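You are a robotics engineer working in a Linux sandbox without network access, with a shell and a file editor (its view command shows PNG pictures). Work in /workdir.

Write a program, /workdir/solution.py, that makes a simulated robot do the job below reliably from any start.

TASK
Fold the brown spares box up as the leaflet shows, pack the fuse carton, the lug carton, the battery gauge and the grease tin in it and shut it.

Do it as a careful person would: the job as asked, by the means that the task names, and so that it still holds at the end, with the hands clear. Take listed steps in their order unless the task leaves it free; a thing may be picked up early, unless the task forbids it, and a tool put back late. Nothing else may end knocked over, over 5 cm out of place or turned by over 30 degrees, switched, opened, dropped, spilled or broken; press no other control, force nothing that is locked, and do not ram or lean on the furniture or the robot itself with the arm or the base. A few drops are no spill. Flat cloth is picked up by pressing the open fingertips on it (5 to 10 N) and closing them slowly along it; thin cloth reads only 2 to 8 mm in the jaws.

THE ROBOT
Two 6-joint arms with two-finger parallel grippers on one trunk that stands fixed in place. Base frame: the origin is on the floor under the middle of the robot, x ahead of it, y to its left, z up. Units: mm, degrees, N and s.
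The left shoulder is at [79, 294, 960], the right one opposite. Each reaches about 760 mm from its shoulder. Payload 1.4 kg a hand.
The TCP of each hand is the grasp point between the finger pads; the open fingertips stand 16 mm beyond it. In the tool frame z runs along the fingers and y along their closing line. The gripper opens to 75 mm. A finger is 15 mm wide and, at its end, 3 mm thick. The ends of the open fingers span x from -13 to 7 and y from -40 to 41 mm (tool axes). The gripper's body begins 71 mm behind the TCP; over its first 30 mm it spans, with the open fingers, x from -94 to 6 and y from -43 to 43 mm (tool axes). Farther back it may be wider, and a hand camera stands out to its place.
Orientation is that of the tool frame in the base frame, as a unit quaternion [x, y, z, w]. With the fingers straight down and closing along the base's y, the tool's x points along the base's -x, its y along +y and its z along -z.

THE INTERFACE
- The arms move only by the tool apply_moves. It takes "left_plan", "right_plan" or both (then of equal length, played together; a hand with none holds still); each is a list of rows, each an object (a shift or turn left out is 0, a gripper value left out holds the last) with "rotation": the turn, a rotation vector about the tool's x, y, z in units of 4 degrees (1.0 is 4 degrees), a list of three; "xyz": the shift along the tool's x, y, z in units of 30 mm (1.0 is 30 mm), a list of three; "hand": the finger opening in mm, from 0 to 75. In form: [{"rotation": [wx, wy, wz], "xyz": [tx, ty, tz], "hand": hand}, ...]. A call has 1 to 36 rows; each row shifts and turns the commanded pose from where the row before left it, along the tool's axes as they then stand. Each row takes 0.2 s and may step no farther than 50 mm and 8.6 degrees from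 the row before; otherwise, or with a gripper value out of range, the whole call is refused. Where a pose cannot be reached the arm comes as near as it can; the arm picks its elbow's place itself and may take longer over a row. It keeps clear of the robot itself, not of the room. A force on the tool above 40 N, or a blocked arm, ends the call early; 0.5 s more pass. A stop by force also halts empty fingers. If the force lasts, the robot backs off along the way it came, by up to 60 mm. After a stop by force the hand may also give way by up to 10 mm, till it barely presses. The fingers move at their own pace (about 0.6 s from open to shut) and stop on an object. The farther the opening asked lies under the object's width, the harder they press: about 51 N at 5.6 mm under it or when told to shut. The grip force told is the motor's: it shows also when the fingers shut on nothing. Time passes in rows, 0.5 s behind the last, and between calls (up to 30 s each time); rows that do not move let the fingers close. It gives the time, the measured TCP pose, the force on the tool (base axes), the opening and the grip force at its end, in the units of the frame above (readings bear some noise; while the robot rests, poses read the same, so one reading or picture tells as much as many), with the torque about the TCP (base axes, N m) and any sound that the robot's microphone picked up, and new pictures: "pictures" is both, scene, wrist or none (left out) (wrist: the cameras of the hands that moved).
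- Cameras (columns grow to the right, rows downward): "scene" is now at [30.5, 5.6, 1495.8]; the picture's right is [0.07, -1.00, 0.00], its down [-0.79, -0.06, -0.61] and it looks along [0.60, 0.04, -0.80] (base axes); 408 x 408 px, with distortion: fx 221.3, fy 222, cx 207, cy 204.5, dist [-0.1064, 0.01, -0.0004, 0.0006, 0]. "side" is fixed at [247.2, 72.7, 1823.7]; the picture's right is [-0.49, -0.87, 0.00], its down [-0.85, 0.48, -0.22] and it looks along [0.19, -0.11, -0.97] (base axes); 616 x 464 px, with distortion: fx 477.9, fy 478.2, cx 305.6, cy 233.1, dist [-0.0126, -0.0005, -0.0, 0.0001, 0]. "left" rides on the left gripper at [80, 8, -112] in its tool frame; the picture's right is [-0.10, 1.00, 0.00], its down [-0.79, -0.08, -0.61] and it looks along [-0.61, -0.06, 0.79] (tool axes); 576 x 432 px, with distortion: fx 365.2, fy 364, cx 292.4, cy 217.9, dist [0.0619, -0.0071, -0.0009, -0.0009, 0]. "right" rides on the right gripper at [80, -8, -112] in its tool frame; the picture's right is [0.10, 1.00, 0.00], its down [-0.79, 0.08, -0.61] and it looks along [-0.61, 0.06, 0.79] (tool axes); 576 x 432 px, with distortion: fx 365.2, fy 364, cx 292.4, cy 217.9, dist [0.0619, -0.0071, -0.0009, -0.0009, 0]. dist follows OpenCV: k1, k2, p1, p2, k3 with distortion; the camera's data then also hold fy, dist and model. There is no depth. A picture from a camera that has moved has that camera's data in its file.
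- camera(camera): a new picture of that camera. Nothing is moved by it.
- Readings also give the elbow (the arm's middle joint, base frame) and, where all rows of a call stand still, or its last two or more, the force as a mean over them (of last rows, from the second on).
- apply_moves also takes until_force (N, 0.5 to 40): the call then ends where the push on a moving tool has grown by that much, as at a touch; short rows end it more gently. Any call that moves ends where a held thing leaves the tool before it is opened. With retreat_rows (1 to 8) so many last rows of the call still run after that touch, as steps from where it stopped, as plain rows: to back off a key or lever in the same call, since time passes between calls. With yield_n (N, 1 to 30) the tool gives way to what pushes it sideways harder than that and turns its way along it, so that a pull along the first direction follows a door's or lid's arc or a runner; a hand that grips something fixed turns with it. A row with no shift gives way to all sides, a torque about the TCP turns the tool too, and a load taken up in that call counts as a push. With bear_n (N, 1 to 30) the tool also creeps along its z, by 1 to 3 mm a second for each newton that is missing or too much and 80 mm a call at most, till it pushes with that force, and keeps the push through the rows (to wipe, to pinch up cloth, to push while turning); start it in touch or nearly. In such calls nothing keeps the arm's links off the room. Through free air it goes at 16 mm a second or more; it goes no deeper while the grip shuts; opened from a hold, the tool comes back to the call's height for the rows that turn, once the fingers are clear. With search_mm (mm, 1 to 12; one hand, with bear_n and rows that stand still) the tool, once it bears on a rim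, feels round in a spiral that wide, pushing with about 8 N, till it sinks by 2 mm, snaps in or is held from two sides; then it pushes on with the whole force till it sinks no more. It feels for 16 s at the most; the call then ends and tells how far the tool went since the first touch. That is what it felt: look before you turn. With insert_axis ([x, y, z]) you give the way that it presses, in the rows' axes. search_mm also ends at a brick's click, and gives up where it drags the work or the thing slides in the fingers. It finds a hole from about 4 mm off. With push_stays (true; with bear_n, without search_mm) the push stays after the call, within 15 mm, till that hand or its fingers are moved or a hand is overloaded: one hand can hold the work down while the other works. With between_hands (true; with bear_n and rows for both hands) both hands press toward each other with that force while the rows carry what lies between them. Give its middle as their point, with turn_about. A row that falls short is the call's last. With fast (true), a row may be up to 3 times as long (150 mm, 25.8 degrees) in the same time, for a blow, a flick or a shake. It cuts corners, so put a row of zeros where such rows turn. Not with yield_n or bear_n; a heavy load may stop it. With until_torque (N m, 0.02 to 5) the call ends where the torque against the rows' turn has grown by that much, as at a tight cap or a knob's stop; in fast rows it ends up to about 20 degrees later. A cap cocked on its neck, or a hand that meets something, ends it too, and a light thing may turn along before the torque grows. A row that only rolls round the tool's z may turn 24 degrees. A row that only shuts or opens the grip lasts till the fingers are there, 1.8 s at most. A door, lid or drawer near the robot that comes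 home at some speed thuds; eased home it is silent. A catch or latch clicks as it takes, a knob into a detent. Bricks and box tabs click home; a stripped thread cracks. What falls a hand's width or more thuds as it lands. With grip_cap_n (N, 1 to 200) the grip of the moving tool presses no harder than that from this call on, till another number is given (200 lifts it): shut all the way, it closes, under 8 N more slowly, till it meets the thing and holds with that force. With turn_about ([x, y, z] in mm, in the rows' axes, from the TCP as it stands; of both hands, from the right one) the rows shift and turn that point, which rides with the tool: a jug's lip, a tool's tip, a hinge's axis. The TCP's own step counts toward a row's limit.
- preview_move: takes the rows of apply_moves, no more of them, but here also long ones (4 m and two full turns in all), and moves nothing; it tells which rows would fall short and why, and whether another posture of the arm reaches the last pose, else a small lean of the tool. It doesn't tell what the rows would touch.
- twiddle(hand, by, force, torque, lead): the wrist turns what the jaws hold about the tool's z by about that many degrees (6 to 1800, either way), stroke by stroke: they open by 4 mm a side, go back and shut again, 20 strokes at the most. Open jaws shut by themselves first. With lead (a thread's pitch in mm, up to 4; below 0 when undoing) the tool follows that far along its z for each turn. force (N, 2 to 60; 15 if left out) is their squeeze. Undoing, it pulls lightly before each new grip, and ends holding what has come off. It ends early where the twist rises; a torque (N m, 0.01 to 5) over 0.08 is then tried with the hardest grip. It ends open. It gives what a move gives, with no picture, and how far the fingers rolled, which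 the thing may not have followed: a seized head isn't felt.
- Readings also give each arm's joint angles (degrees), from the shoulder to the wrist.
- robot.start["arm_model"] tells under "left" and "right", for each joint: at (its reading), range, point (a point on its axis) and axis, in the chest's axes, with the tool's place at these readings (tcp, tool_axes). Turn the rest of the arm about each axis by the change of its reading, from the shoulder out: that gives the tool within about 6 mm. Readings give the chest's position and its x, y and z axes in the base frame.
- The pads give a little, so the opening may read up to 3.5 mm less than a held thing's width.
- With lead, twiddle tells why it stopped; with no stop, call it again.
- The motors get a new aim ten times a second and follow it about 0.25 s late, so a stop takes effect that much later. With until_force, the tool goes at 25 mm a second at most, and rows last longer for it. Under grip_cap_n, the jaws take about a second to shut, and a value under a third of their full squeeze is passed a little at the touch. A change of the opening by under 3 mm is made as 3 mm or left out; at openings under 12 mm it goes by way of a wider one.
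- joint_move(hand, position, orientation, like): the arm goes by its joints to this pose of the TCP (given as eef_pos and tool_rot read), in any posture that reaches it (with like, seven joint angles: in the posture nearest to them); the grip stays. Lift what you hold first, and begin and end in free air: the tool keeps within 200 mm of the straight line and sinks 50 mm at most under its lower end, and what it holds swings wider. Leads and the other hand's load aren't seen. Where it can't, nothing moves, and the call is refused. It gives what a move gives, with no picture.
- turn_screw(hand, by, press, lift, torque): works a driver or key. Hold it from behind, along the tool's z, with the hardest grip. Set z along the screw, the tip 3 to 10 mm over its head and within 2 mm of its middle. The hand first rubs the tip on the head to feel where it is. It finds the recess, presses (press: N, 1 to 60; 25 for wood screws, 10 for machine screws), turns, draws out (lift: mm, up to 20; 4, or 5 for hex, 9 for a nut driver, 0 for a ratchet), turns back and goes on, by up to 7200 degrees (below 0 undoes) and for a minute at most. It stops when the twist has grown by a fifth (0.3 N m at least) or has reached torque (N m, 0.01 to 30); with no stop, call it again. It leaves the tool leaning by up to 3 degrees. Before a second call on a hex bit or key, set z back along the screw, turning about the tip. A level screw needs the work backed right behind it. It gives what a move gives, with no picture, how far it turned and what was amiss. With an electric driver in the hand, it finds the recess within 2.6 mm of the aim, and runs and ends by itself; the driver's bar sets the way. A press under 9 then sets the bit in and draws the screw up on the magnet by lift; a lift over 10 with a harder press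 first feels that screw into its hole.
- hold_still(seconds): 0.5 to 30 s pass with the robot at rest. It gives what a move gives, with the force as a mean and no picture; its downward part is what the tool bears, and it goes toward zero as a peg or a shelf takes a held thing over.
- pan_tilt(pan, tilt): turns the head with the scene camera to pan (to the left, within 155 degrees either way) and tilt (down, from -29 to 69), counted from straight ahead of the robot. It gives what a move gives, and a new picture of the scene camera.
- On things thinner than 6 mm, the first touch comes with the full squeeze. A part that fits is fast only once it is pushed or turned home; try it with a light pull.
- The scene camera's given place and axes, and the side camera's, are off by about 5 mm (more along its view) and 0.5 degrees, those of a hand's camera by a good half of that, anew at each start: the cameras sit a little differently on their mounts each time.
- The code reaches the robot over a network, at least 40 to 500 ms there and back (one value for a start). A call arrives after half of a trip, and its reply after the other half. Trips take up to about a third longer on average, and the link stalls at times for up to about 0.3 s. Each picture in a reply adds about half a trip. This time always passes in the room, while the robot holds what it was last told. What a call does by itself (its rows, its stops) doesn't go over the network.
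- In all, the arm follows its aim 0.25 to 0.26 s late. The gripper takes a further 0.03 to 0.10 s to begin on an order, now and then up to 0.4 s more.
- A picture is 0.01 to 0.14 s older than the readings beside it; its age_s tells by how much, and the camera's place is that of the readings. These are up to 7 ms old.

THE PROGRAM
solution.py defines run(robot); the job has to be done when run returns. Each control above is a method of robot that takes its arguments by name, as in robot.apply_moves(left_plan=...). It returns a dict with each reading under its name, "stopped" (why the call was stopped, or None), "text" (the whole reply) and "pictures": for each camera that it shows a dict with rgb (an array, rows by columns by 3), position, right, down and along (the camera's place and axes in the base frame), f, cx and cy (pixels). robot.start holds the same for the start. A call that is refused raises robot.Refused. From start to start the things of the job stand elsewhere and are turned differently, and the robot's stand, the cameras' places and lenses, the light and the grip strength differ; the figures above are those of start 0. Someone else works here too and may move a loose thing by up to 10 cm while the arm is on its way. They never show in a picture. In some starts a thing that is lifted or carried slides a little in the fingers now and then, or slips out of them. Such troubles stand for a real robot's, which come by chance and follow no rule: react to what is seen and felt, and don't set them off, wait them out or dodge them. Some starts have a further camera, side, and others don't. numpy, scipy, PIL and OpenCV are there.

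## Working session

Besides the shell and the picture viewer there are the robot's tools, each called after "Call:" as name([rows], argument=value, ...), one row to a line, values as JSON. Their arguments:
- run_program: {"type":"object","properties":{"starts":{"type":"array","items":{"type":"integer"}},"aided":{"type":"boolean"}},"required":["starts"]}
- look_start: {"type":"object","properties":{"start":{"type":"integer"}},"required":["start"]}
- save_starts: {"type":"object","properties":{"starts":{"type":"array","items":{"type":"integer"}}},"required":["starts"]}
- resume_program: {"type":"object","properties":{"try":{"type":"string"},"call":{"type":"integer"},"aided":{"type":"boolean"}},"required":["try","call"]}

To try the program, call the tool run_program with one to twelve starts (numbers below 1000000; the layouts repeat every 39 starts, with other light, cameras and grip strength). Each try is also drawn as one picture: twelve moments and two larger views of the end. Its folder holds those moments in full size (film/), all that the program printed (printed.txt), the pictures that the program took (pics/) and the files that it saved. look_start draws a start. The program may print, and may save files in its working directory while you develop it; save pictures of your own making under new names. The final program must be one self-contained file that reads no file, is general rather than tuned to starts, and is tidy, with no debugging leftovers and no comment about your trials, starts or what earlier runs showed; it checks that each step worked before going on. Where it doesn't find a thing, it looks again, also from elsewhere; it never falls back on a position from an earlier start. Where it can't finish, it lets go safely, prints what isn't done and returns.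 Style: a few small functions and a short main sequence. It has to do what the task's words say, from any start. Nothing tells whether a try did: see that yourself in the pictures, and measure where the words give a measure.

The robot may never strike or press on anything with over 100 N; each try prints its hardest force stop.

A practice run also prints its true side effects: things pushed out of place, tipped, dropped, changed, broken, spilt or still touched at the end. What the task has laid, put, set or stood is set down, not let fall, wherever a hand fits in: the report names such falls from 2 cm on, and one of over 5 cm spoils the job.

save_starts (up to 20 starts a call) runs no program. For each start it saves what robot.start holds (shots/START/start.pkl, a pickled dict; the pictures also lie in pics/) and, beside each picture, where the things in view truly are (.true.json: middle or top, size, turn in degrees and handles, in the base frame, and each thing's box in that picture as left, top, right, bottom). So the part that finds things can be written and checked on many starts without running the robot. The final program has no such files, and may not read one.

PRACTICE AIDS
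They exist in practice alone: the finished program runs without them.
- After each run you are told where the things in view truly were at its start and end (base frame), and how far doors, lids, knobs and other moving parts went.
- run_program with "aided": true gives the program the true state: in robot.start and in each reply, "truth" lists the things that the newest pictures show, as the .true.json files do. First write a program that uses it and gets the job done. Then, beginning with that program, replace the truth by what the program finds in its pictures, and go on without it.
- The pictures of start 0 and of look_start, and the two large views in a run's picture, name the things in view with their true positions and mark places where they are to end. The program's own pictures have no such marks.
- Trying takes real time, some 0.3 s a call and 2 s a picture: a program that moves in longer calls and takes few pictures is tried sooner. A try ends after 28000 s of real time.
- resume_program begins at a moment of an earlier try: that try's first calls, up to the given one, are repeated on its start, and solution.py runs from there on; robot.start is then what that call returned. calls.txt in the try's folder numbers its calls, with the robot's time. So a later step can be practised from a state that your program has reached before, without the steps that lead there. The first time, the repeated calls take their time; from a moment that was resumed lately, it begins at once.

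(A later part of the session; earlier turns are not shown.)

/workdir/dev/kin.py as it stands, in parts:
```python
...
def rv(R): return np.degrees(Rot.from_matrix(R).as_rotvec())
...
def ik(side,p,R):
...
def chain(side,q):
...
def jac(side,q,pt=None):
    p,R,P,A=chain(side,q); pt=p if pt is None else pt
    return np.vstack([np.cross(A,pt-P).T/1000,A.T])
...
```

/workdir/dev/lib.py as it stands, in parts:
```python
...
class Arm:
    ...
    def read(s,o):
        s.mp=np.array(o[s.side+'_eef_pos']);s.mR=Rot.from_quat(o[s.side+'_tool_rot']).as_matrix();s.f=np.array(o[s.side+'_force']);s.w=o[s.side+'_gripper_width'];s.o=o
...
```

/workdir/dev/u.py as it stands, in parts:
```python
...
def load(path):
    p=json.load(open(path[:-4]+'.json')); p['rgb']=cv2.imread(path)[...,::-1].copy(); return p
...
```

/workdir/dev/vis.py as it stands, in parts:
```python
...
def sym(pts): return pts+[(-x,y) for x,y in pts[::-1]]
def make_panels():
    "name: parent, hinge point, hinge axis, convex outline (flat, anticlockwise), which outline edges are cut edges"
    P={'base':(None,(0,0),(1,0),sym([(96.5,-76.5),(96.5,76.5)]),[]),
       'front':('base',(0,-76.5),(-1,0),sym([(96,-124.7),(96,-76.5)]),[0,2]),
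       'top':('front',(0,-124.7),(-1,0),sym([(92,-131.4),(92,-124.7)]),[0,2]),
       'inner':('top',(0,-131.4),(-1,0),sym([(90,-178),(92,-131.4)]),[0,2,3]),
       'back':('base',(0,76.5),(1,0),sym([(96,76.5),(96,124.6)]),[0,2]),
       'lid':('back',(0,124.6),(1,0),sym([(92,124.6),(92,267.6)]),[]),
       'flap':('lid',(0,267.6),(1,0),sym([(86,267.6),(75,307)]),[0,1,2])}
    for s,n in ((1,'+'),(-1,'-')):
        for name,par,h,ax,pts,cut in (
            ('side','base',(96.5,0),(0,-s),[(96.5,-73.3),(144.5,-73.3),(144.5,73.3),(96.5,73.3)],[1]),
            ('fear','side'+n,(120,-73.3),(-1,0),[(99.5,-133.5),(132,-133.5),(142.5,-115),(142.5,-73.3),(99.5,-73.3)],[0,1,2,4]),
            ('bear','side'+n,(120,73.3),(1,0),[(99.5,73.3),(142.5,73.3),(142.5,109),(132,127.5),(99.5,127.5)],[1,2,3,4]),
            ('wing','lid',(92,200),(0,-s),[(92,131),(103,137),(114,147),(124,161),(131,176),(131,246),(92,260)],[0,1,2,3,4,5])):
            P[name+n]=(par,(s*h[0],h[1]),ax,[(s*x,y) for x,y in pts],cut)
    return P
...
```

View /tmp/m.png

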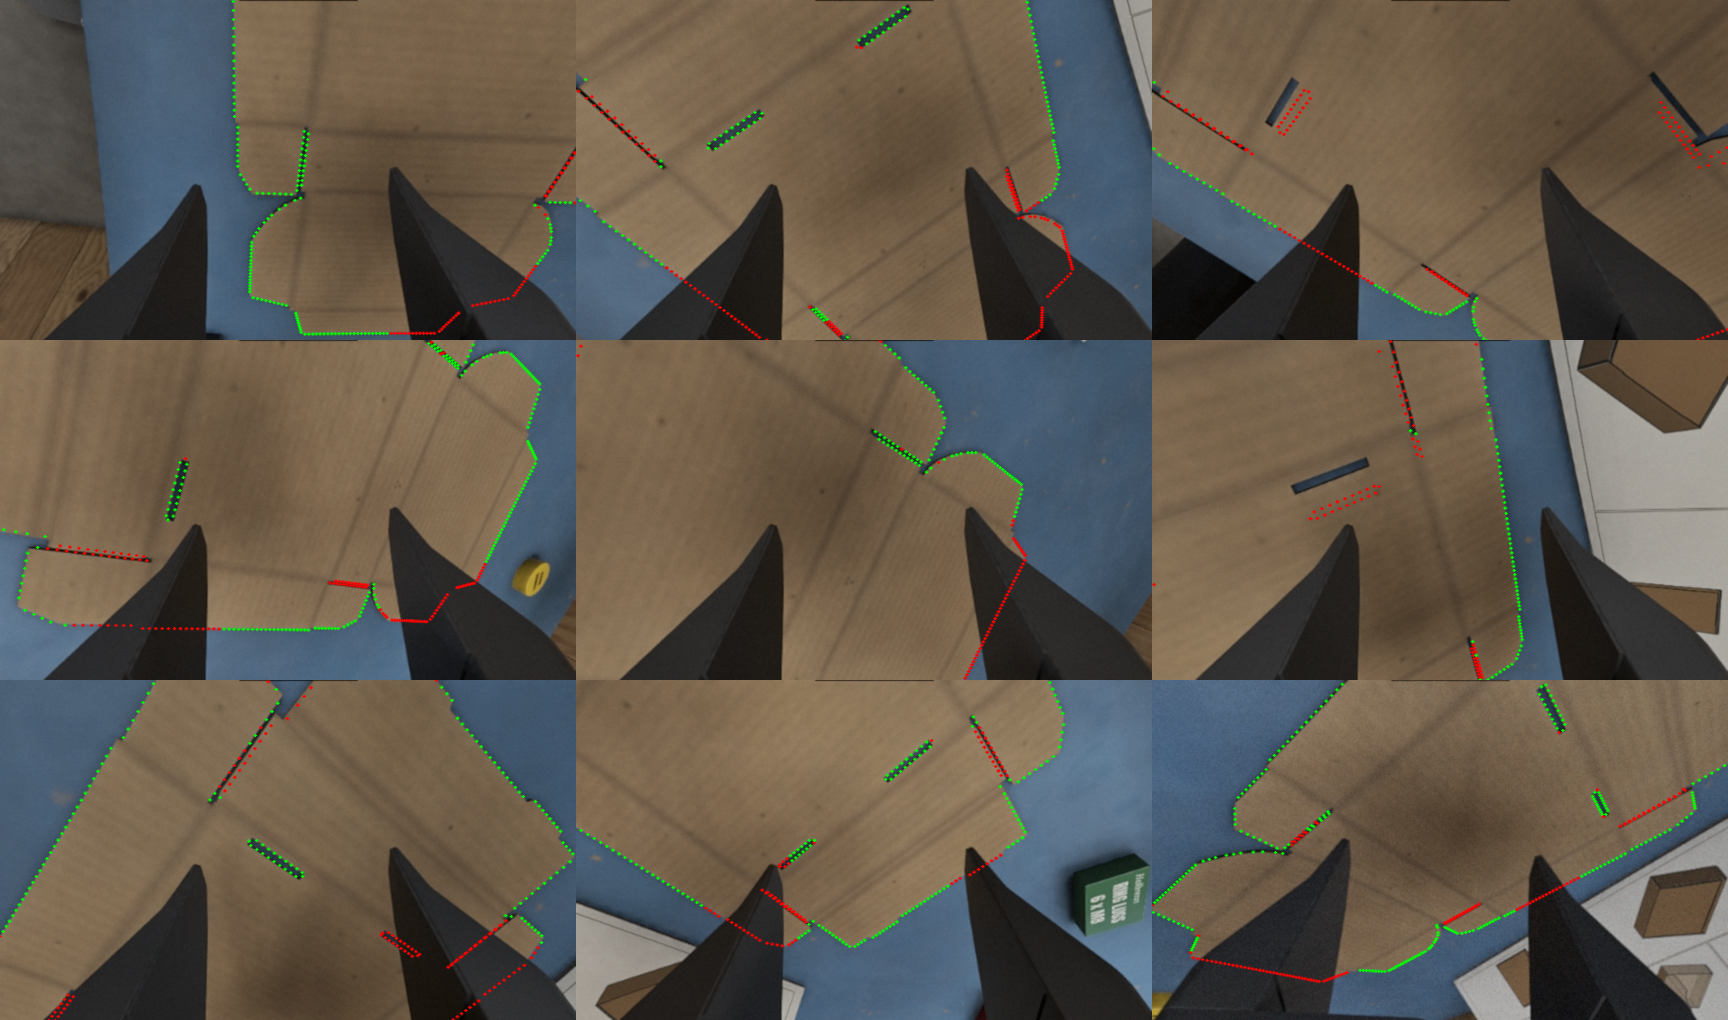

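```bash
cd /workdir/dev; python3 - <<'E'
s=open('vis.py').read()
s=s.replace("sym([(96,-124.7),(96,-76.5)])","sym([(96.5,-124.7),(96.5,-76.5)])").replace("sym([(92,-131.4),(92,-124.7)])","sym([(92.9,-131.4),(92.9,-124.7)])").replace("sym([(90,-178),(92,-131.4)])","sym([(90,-178),(92.8,-131.4)])")
s=s.replace("(92,131),(103,137),(114,147),(124,161),(131,176)","(92,130.5),(103.5,135.5),(115,146),(124.3,160.8),(131,176)").replace("(s*34,-71","(s*34.5,-71")
open('vis.py','w').write(s)
E
python3 fitlog.py >/dev/null; cat > errfit.py <<'E'
from lib import *
from scipy.optimize import least_squares
np.set_printoptions(precision=2)
F=pickle.load(open('fits.pkl','rb'))
def grav(side,q):
    p,R,P,A=chain(side,q); m=[(1,(P[1]+P[2])/2,1.47),(2,(P[2]+P[3])/2,.98),(3,(P[3]+P[4])/2,.47),(4,P[4]+R[:,2]*10,.4),(5,P[4]+R[:,2]*75,.65)]
    return np.array([sum(np.cross(c-P[j],[0,0,-9.81*w/1000])@A[j] for k,c,w in m if k>=j) for j in range(6)])
K=np.array([80,80,80,10,10,10.])
def prep(l):
    side=l['side'];o=l['o']; mp=np.array(o[side+'_eef_pos']); mR=Rot.from_quat(o[side+'_tool_rot']).as_matrix()
    l['q']=ik(side,mp,mR)[0]; p,R,_,_=chain(side,l['q'])
    l['cR']=R.T@l['camR']; l['ct']=R.T@(l['camt']-p); l['g']=grav(side,l['q']); l['dq']=l['q']-ik(side,l['p'],l['Rc'])[0]
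    l['ext']=jac(side,l['q']).T@np.r_[o[side+'_force'],o[side+'_ft_torque']]
    BR=l['B'][0]; T=np.kron(np.eye(2),BR); C=T@np.linalg.inv(l['H'])@T.T+np.diag([.6]*3+[.15]*3)**2
    l['W']=np.linalg.cholesky(np.linalg.inv(C)).T
def err(l,x,mode):
    tau=l['g']+(K*np.radians(l['dq']) if l['kind']=='press' else 0)
    q=l['q']+x[:6]+x[6:12]*tau+x[12:18]*np.tanh(tau/np.array([.5,.5,.5,.1,.1,.1]))+x[27:33]*np.tanh(l['dq']/.2)
    p,R,_,_=chain(l['side'],q)
    cR=R@Rot.from_rotvec(np.radians(x[21:24])).as_matrix()@l['cR']; ct=p+R@(l['ct']+x[18:21])+x[24:27]
    return np.r_[ct-l['t'],rv(cR@l['R'].T)],(cR@l['cR'].T@[0,0,1.])
def tiperr(l,e):
    v=l['R']@l['cR'].T@(np.array([0,0,16])-l['ct']); return e[:3]+np.cross(np.radians(e[3:]),v)
if __name__=='__main__':
 for r in F:
  for side in ('left','right'):
    L=[l for l in F[r] if l['side']==side and l['n']>70 and l['rms']<.6 and l['kind']=='free']
    for l in L: prep(l)
    print(r,side,len(L),'raw tip err',np.mean([tiperr(l,err(l,np.zeros(33),0)[0]) for l in L],0),np.std([tiperr(l,err(l,np.zeros(33),0)[0]) for l in L],0))
    for mode,sig in (('off',[3]*6+[0]*12+[3]*3+[.4]*3+[1]*3+[0]*6),('flex',[3]*6+[.5]*6+[0]*6+[3]*3+[.4]*3+[1]*3+[0]*6),('all',[3]*6+[.5]*6+[.7]*6+[3]*3+[.4]*3+[1]*3+[.5]*6)):
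        sig=np.array(sig,float)
        f=lambda y: np.concatenate([l['W']@err(l,y*sig,mode)[0] for l in L]+[y])
        y=least_squares(f,np.zeros(33),loss='soft_l1').x; x=y*sig
        E=np.array([err(l,x,mode)[0] for l in L]); Et=np.array([tiperr(l,e) for l,e in zip(L,E)])
        print('  ',mode,'tip',np.median(abs(Et),0)*1.5,'rot',np.median(abs(E[:,3:]),0)*1.5,'off',x[:6],'cam',x[18:24])
        if mode=='all': print('      flex',x[6:12],'back',x[12:18],'dir',x[27:])
E
python3 errfit.py
```

```text
1 left 20 raw tip err [0.16 6.59 2.64] [2.59 4.9  5.81]
   off tip [0.98 0.62 0.62] rot [0.44 0.41 0.36] off [-0.04 -0.04  0.59 -4.86  0.4  -2.73] cam [-0.02  0.84  0.39 -0.4  -0.35 -0.07]
   flex tip [1.06 0.94 0.62] rot [0.3  0.3  0.41] off [-0.01 -1.42  0.16 -4.46  0.5  -2.66] cam [-0.55  1.1   2.91 -0.32 -0.26 -0.08]
   all tip [1.02 0.73 0.46] rot [0.25 0.21 0.32] off [-0.03 -1.54  0.41 -4.33  0.5  -2.77] cam [-0.15  1.03  3.89 -0.27 -0.28 -0.08]
      flex [ 0.    0.1   0.08  0.42 -0.   -0.  ] back [ 0.   -0.07  0.02  0.14  0.11  0.  ] dir [0.19 0.   0.02 0.03 0.1  0.03]
1 right 16 raw tip err [ 0.69  1.16 -1.45] [3.2  2.9  2.22]
   off tip [1.34 1.76 1.29] rot [0.42 0.47 0.2 ] off [-0.83  0.73  0.14 -0.51  1.37  0.44] cam [ 2.18  2.28 -6.31 -0.23 -0.24 -0.07]
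   flex tip [1.11 1.66 1.15] rot [0.33 0.42 0.21] off [-0.73 -1.16 -0.02 -0.76  1.45  0.53] cam [ 0.91  1.81 -4.53 -0.12 -0.03 -0.05]
   all tip [1.15 0.94 0.97] rot [0.28 0.47 0.3 ] off [-0.79 -1.15 -0.24 -0.46  1.42  0.41] cam [ 0.72  1.63 -3.5  -0.16 -0.   -0.05]
      flex [-0.    0.09  0.24  0.13  0.05 -0.  ] back [-0.   -0.06 -0.01  0.27  0.21  0.  ] dir [ 0.16  0.07 -0.01  0.01  0.1   0.03]
19 left 18 raw tip err [-3.51 -6.68  5.85] [3.69 3.09 2.32]
   off tip [1.72 1.41 1.05] rot [0.47 0.57 0.45] off [-0.86  0.15  0.45  1.41  2.82 -1.25] cam [ 0.82 -0.11  0.96  0.16 -0.14 -0.02]
   flex tip [1.49 1.38 1.07] rot [0.44 0.69 0.46] off [-0.89 -0.26 -0.43  1.27  2.82 -1.27] cam [ 0.8  -0.13  3.26  0.11 -0.13 -0.02]
   all tip [1.73 1.47 1.42] rot [0.3  0.61 0.32] off [-0.86 -0.03 -0.64  1.37  2.88 -1.22] cam [ 1.17 -0.57  3.29  0.04 -0.12  0.  ]
      flex [-0.   -0.    0.23  0.31 -0.01 -0.  ] back [-0.   -0.   -0.03  0.14  0.18 -0.  ] dir [0.24 0.1  0.1  0.09 0.13 0.06]
19 right 19 raw tip err [-1.88  4.28  3.25] [4.54 3.99 3.29]
   off tip [2.   1.53 0.68] rot [0.43 0.46 0.3 ] off [ 0.92 -0.08  0.98  1.68 -2.27 -4.47] cam [ 1.55 -0.04 -1.34 -0.37 -0.74 -0.06]
   flex tip [1.52 1.7  0.81] rot [0.45 0.26 0.36] off [ 0.84  0.14 -0.13  1.48 -2.34 -4.57] cam [ 1.41 -0.1  -0.4  -0.4  -0.65 -0.05]
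   all tip [1.26 0.93 1.08] rot [0.41 0.29 0.25] off [ 0.8   0.04 -0.19  1.45 -2.35 -4.61] cam [ 1.25 -0.   -0.73 -0.38 -0.72 -0.05]
      flex [-0.   -0.01  0.25  0.31 -0.19 -0.  ] back [ 0.    0.   -0.01  0.05  0.06 -0.  ] dir [0.16 0.1  0.01 0.06 0.1  0.09]
33 left 17 raw tip err [ 4.06 -2.18  4.4 ] [3.26 3.83 3.61]
   off tip [2.67 1.77 1.63] rot [0.38 0.39 0.34] off [ 0.65  0.35  0.5  -0.62 -1.64 -4.56] cam [-0.1  -2.56 -0.38 -0.12  0.01  0.03]
   flex tip [1.86 1.58 1.84] rot [0.31 0.44 0.26] off [ 0.63 -0.47 -1.36 -0.9  -1.51 -4.6 ] cam [-0.31 -2.44  0.44 -0.07  0.06  0.03]
   all tip [1.68 0.67 1.  ] rot [0.31 0.46 0.19] off [ 0.87 -0.2  -0.11 -1.04 -1.61 -4.34] cam [ 0.63 -1.9  -0.79 -0.18  0.01  0.02]
      flex [0.   0.02 0.28 0.07 0.02 0.  ] back [-0.   -0.01 -0.01  0.11  0.13  0.  ] dir [ 0.16  0.13  0.3   0.08 -0.01  0.02]
33 right 16 raw tip err [-2.4   8.25  3.34] [6.42 4.73 4.58]
   off tip [1.77 1.79 1.83] rot [0.48 0.62 0.46] off [ 0.77  1.12 -0.96  3.16 -2.07 -0.1 ] cam [ 0.89 -3.41  2.17  0.43 -0.45  0.08]
   flex tip [1.36 2.22 1.56] rot [0.48 0.5  0.48] off [ 0.73  0.7  -1.81  2.81 -2.11 -0.12] cam [ 0.18 -3.28  2.22  0.4  -0.4   0.08]
   all tip [1.47 0.77 1.56] rot [0.56 0.66 0.21] off [ 0.92 -0.12 -0.46  2.74 -2.2   0.06] cam [ 0.1  -3.23  2.71  0.35 -0.38  0.08]
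      flex [-0.    0.04  0.17  0.13 -0.17  0.  ] back [ 0.   -0.01 -0.02  0.28  0.06  0.  ] dir [0.22 0.07 0.05 0.13 0.03 0.09]
```

```bash
cd /workdir
cd dev; cat > fric.py <<'E'
from errfit import *
for r in F:
  for side in ('left','right'):
    L=[l for l in F[r] if l['side']==side][:22]
    for l in L: prep(l)
    S=[];Q=[];G=[]
    for a,b in zip(L,L[1:]):
        w=Rot.from_matrix(a['Rc'].T@b['Rc']).as_rotvec()
        q0=ik(side,a['p']+(b['p']-a['p'])*.85,a['Rc']@Rot.from_rotvec(w*.85).as_matrix())[0]
        S.append(np.tanh((ik(side,b['p'],b['Rc'])[0]-q0)/.5)); Q.append(b['dq']); G.append(b['g'])
    S,Q,G=map(np.array,(S,Q,G)); out=[]
    for j in range(6):
        A=np.c_[np.ones(len(S)),-S[:,j]]; x=np.linalg.lstsq(A,Q[:,j],rcond=None)[0]; out.append([*x,np.std(Q[:,j]-A@x)])
    out=np.array(out); print(r,side,'bias',out[:,0],'fr',out[:,1],'res',out[:,2])
print(G.mean(0),G.std(0))
E
python3 fric.py
```

```text
1 left bias [-0.11 -0.24  0.49 -0.18  0.19  0.02] fr [0.18 0.73 0.62 0.38 0.43 0.3 ] res [0.14 0.31 0.23 0.18 0.2  0.15]
1 right bias [ 0.01  0.25 -0.16  0.08 -0.12  0.06] fr [0.25 0.73 0.4  0.26 0.44 0.39] res [0.08 0.33 0.3  0.21 0.17 0.11]
19 left bias [ 0.17 -0.27  0.63 -0.27 -0.34 -0.08] fr [0.27 1.   0.88 0.71 0.54 0.43] res [0.1  0.28 0.4  0.31 0.16 0.16]
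19 right bias [ 0.02  0.3  -0.07  0.1   0.05  0.04] fr [0.29 0.84 0.47 0.38 0.59 0.33] res [0.15 0.35 0.48 0.39 0.2  0.19]
33 left bias [ 0.05  0.02  0.09  0.12 -0.06 -0.  ] fr [0.24 0.86 0.63 0.41 0.39 0.44] res [0.14 0.22 0.35 0.23 0.1  0.13]
33 right bias [-0.07  0.29 -0.07  0.01  0.12  0.02] fr [0.25 0.8  0.48 0.52 0.47 0.53] res [0.12 0.41 0.54 0.27 0.22 0.16]
[ 0.    9.82  4.61  0.02  0.03 -0.  ] [0.   1.58 0.36 0.25 0.16 0.  ]
```

```bash
cd /workdir && ls -la . dev && wc -l dev/*.py
```

```text
.:
total 36
drwxr-xr-x  7 agent agent 4096 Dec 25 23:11 .
drwxr-xr-x 22 root  root  4096 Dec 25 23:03 ..
drwxr-xr-x  3 agent agent 4096 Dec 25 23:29 dev
drwxr-xr-x  2 agent agent 4096 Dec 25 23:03 pics
drwxr-xr-x 12 agent agent 4096 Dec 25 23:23 runs
drwxr-xr-x 41 agent agent 4096 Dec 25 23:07 shots
-rw-r--r--  1 agent agent 2303 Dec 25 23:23 solution.py
drwxr-xr-x  3 agent agent 4096 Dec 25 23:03 start0

dev:
total 8544
drwxr-xr-x 3 agent agent    4096 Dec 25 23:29 .
drwxr-xr-x 7 agent agent    4096 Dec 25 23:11 ..
drwxr-xr-x 2 agent agent    4096 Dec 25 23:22 __pycache__
-rw-r--r-- 1 agent agent 7987328 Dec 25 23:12 avg.npy
-rw-r--r-- 1 agent agent    1665 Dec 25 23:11 avg.py
-rw-r--r-- 1 agent agent    2476 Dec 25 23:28 errfit.py
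-rw-r--r-- 1 agent agent    1698 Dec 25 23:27 fitlog.py
-rw-r--r-- 1 agent agent  682621 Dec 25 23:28 fits.pkl
-rw-r--r-- 1 agent agent     726 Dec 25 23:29 fric.py
-rw-r--r-- 1 agent agent    4239 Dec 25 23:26 kin.py
-rw-r--r-- 1 agent agent    4288 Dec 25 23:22 lib.py
-rw-r--r-- 1 agent agent    1006 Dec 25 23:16 mont.py
-rwxr-xr-x 1 agent agent      92 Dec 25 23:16 p
-rw-r--r-- 1 agent agent     748 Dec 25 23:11 rect.py
-rw-r--r-- 1 agent agent    1002 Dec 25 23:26 stiff.py
-rw-r--r-- 1 agent agent    1296 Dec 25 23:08 u.py
-rw-r--r-- 1 agent agent    7523 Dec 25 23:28 vis.py
   29 dev/avg.py
   36 dev/errfit.py
   25 dev/fitlog.py
   15 dev/fric.py
   79 dev/kin.py
   72 dev/lib.py
   16 dev/mont.py
   13 dev/rect.py
   18 dev/stiff.py
   24 dev/u.py
  121 dev/vis.py
  448 total
```

```bash
cd /workdir && cat dev/u.py dev/kin.py dev/lib.py
```

```text
import numpy as np, cv2, json, pickle
def Kd(p): return np.array([[p['f'],0,p['cx']],[0,p.get('fy',p['f']),p['cy']],[0,0,1.]]), np.array(p.get('dist',[0]*5),float)
def axes(p): return np.array([p['right'],p['down'],p['along']],float)
def rays(p,uv):
    K,d=Kd(p); n=cv2.undistortPointsIter(np.array(uv,float).reshape(-1,1,2),K,d,None,None,(3,30,1e-9)).reshape(-1,2)
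    return np.c_[n,np.ones(len(n))]@axes(p)
def onz(p,uv,z):
    r=rays(p,uv); c=np.array(p['position'],float); return c+r*((z-c[2])/r[:,2])[:,None]
def proj(p,X):
    K,d=Kd(p); Y=(np.array(X,float).reshape(-1,3)-np.array(p['position']))@axes(p).T
    return cv2.projectPoints(Y,np.zeros(3),np.zeros(3),K,d)[0].reshape(-1,2)
def tri(obs):
    A=np.zeros((3,3));b=np.zeros(3)
    for p,uv in obs:
        r=rays(p,[uv])[0]; r/=np.linalg.norm(r); M=np.eye(3)-np.outer(r,r); A+=M; b+=M@np.array(p['position'])
    return np.linalg.solve(A,b)
def load(path):
    p=json.load(open(path[:-4]+'.json')); p['rgb']=cv2.imread(path)[...,::-1].copy(); return p
def start(s): return pickle.load(open(f'/workdir/shots/{s}/start.pkl','rb'))
def truth(s):
    th={}
    for c in ['side','scene','left','right']:
        for t in json.load(open(f'/workdir/shots/{s}/pics/000_{c}.true.json'))['things']: th.setdefault(t['name'],t)
    return th
import numpy as np
from scipy.spatial.transform import Rotation as Rot
DOWN=np.array([[-1,0,0],[0,1,0],[0,0,-1.]])
def rot(ax,deg): return Rot.from_rotvec(np.array(ax,float)/np.linalg.norm(ax)*np.radians(deg)).as_matrix()
def rx(d): return rot([1,0,0],d)
def ry(d): return rot([0,1,0],d)
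def rz(d): return rot([0,0,1],d)
def rv(R): return np.degrees(Rot.from_matrix(R).as_rotvec())
def fk_model(m,q):
    R=np.eye(3);t=np.zeros(3)
    for a,p,ax,qq in zip(m['at'],m['point'],m['axis'],q):
        if np.linalg.norm(ax)<.5: continue
        Q=rot(ax,qq-a); p=np.array(p); t=t+R@(p-Q@p); R=R@Q
    return R@m['tcp']+t+[0,0,960], R@np.array(m['tool_axes']).T
def ik(side,p,R):
    "joint angles in a side-neutral convention: yaw(left+), shoulder, elbow, wrist pitch, wrist yaw(0 straight), roll; plus stretch"
    x,z=R[:,0],R[:,2]
    w=np.array(p)-44.5*x-166*z-[60,300 if side=='left' else -300,960]
    a=np.arctan2(w[1],w[0]); e=np.array([np.cos(a),np.sin(a),0]); n=np.array([-e[1],e[0],0])
    j5=np.arcsin(np.clip(z@n,-1,1)); d=z-(z@n)*n; d/=np.linalg.norm(d)
    v=w-74*d-20*e; r,h=v@e,v[2]; D=np.hypot(r,h); l1,l2=263.9,252.2
    c=np.clip((D*D-l1*l1-l2*l2)/(2*l1*l2),-1,1); el=np.arccos(c)
    sh=np.arctan2(r,h)-np.arctan2(l2*np.sin(el),l1+l2*np.cos(el))
    pitch=np.arctan2(d@e,d[2])%(2*np.pi)
    x0=np.cross(n,d); y0=np.cross(z,x0)
    j6=np.arctan2(x@y0,x@x0)
    j=np.degrees([a,sh,el,pitch-sh-el,j5,j6]); j[2]+=13.8; j[3]-=13.8
    return j,D
if __name__=='__main__':
    from u import *
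    for s in (0,1):
        st=start(s)
        for side in ('left','right'):
            m=st['arm_model'][side]
            for q in (m['at'],[10,40,0,60,20,50,-70],[-30,20,0,120,-20,120,50]):
                p,R=fk_model(m,q); print(side,np.round(q,1),ik(side,p,R)[0].round(1),ik(side,p,R)[1].round())
def hand_balls(w=75):
    B=[]
    for s in (-1,1):
        for z,x0,x1,t in ((13,-4,2,3),(0,-10,2,5),(-15,-19,1,8),(-32,-32,-1,13),(-48,-52,-3,18),(-64,-84,-4,22)):
            for x in np.linspace(x0,x1,max(2,int((x1-x0)/12)+1)):
                tt=t*(1-.6*(x1-x)/(x1-x0+20))
                B.append((x,s*(w/2+tt/2),z,tt/2+1))
    for x in (-82,-57,-32,-7):
        for y in (-32,0,32): B.append((x,y,-82,15))
    for z in (-110,-135,-160): B.append((-44.5,0,z,31))
    B+=[(80,0,-112,22),(50,0,-114,9),(25,0,-115,9),(0,0,-116,9),(-85,0,-112,20)]
    return np.array(B,float)
def arm_balls(side,p,R,w=75):
    H=hand_balls(w); P=np.c_[np.array(p)+H[:,:3]@R.T,H[:,3]]
    w5=np.array(p)-44.5*R[:,0]-166*R[:,2]; o=np.array([60,300 if side=='left' else -300,960.])
    j,D=ik(side,p,R); a=np.radians(j[0]); e=np.array([np.cos(a),np.sin(a),0]); n=np.array([-e[1],e[0],0])
    d=R[:,2]-(R[:,2]@n)*n; d/=np.linalg.norm(d); m=np.cross(d,n); w4=w5-74*d
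    sh=np.radians(j[1]); el=o+20*e+264*(np.sin(sh)*e+np.cos(sh)*np.array([0,0,1]))
    X=[(*w5,33),(*(w5+40*m),33),(*(w5+55*m),32),(*(w4+35*m+25*d),28),(*w4,40)]+[(*(w4+(el-w4)*t),36) for t in (.2,.4,.6,.8,1)]
    return np.vstack([P,X])
def gap(A,B):
    return (np.linalg.norm(A[:,None,:3]-B[None,:,:3],axis=2)-A[:,None,3]-B[None,:,3]).min()
def margin(side,p,R):
    j,D=ik(side,p,R)
    return min(88-abs(j[3]),88-abs(j[4]),118-abs(j[5]),175-j[2],(512-D)/2,118-j[1])
def plate_gap(B):
    dx=np.maximum(B[:,0]-160,0); dz=np.maximum(np.abs(B[:,2]-875)-25,0)
    return (np.hypot(dx,dz)-B[:,3]).min()
def chain(side,q):
    "q in neutral convention (deg) -> tcp, R, joint points, axes"
    a,sh,el,j4,j5,j6=np.radians(q); Z=np.array([0,0,1.])
    o=np.array([60,300 if side=='left' else -300,960.]); e=np.array([np.cos(a),np.sin(a),0]); n=np.array([-e[1],e[0],0])
    dirn=lambda t: np.sin(t)*e+np.cos(t)*Z
    p2=o+20*e; p3=p2+263.9*dirn(sh); p4=p3+252.2*dirn(sh+el-np.radians(13.8)); d=dirn(sh+el+j4); p5=p4+74*d
    z=np.cos(j5)*d+np.sin(j5)*n; x0=np.cross(n,d); x=np.cos(j6)*x0+np.sin(j6)*np.cross(z,x0)
    R=np.c_[x,np.cross(z,x),z]
    return p5+166*z+44.5*x,R,np.array([o,p2,p3,p4,p5,p5]),np.array([Z,n,n,n,np.cross(d,n),z])
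def jac(side,q,pt=None):
    p,R,P,A=chain(side,q); pt=p if pt is None else pt
    return np.vstack([np.cross(A,pt-P).T/1000,A.T])
def neutral(side,j):
    g=-1 if side=='left' else 1
    return np.array([g*j[0],j[1],j[3],j[4],-g*(j[5]-90),g*j[6]])
import sys; sys.path.insert(0,'/workdir/dev')
import numpy as np, pickle
from kin import *
np.set_printoptions(suppress=True,linewidth=200,precision=1)
def unit(v): v=np.array(v,float); return v/np.linalg.norm(v)
def frame(z,x):
    z=unit(z); x=unit(np.array(x,float)-np.dot(x,z)*z); return np.c_[x,np.cross(z,x),z]
class Arm:
    def __init__(s,robot,side):
        s.r=robot;s.side=side;s.read(robot.start);s.p,s.R=s.mp,s.mR
    def read(s,o):
        s.mp=np.array(o[s.side+'_eef_pos']);s.mR=Rot.from_quat(o[s.side+'_tool_rot']).as_matrix();s.f=np.array(o[s.side+'_force']);s.w=o[s.side+'_gripper_width'];s.o=o
    def rows(s,p,R,step=35,turn=7,hand=None,n=None):
        p=np.array(p,float); w=Rot.from_matrix(s.R.T@R).as_rotvec()
        n=n or max(1,int(np.ceil(max(np.linalg.norm(p-s.p)/step,np.degrees(np.linalg.norm(w))/turn))))
        d=(p-s.p)/n; out=[]
        for i in range(n):
            r={'xyz':list(s.R.T@d/30),'rotation':list(np.degrees(w)/n/4)}
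            if hand is not None:r['hand']=float(hand)
            out.append(r); s.p=s.p+d; s.R=s.R@Rot.from_rotvec(w/n).as_matrix()
        return out
    def send(s,rows,pictures='none',say=True,**k):
        o=s.r.apply_moves(**{s.side+'_plan':rows},pictures=pictures,**k); s.read(o)
        short='out of reach' in o['text']
        if say or short: print(s.side[0],'t',o['time'],'cmd',s.p,'err',s.mp-s.p,rv(s.mR@s.R.T),'F',s.f,'w',s.w,extra(o).replace('hand out of reach, approached as far as the arm can','SHORT')[:130])
        if short or o['stopped']: s.p,s.R=s.mp.copy(),s.mR.copy()
        return o
    def go(s,p=None,R=None,step=35,turn=7,hand=None,n=None,**k):
        return s.send(s.rows(s.p if p is None else p,s.R if R is None else R,step,turn,hand,n),**k)
def extra(o):
    return ' | '.join(l for l in o['text'].split('\n') if not l.startswith(('time','left_','right_','chest','head','left joints','right joints')))
def angles(o):
    d={t['name'][17:]:t['now'] for t in o.get('truth',[]) if 'now' in t} if isinstance(o.get('truth'),list) else {t['name'][17:]:t['now'] for t in o['truth']['things'] if 'now' in t}
    return d
def things(o):
    t=o.get('truth'); t=t if isinstance(t,list) else t['things']
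    return {x['name'].replace('brown spares box','').strip():x for x in t}
SHORT={'inner wall':'iw','wall top':'wt','front wall':'fw','right front ear':'rfe','left front ear':'lfe','right back ear':'rbe','left back ear':'lbe','right side':'rs','left side':'ls','back wall':'bw','lid':'lid','lid flap':'flap','right lid wing':'rw','left lid wing':'lw'}
def show(robot,cam='side',tag=''):
    o=robot.camera(camera=cam); T=things(o)
    print('  ##',tag,(T['']['centre'],T['']['yaw'],T['']['tilt']) if '' in T else None,' '.join(f"{v}={T[k]['now']:.0f}" for k,v in SHORT.items() if k in T and abs(T[k]['now'])>.5))
    return T
class Box:
    def __init__(s,c,yaw): s.c=np.array([c[0],c[1],740.]); s.R=rz(yaw)
    def P(s,x,y,z=0): return s.c+s.R@[x,y,z]
    def V(s,x,y,z=0): return s.R@[x,y,z]
Z=np.array([0,0,1.])
def pad_frame(u,cam,lean=8,tilt=20):
    "closing line along u (push direction); camera toward cam; top leans back from u by lean and toward the camera by tilt"
    cam=unit(cam); R=frame(-Z,cam)
    R=rot(np.cross(Z,cam),tilt)@R
    R=rot(np.cross(Z,-u),lean)@R
    sg=-np.sign(R[:,1]@u)
    return R,sg
def best_hold(side,pts,others,w=0,verbose=True):
    best=None
    for k,pt in enumerate(pts):
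        for az in range(0,360,30):
            for tl in (0,15,30,45):
                if tl==0 and az: continue
                z=rz(az)@[np.sin(np.radians(tl)),0,-np.cos(np.radians(tl))]
                for c in range(0,360,30):
                    R=frame(z,rz(c)@[1,0,0]); p=pt-R@[0,0,16.]
                    if w and abs(R[2,1])>.05: continue
                    m=margin(side,p,R)
                    if m<8: continue
                    Bl=arm_balls(side,p,R,w); hi=Bl[(Bl[:,:3]-p)@R[:,2]<-60]
                    if (hi[:,2]-hi[:,3]).min()<765 or plate_gap(Bl)<25: continue
                    sc=min(min(gap(Bl,o) for o in others),60)+min(m,25)*.5-tl*.3-k*3
                    if best is None or sc>best[0]: best=(sc,p,R,m,az,tl,c,k,min(gap(Bl,o) for o in others))
    if verbose: print('hold',best[0],best[3:],ik(side,best[1],best[2])[0])
    return best[1],best[2]
```

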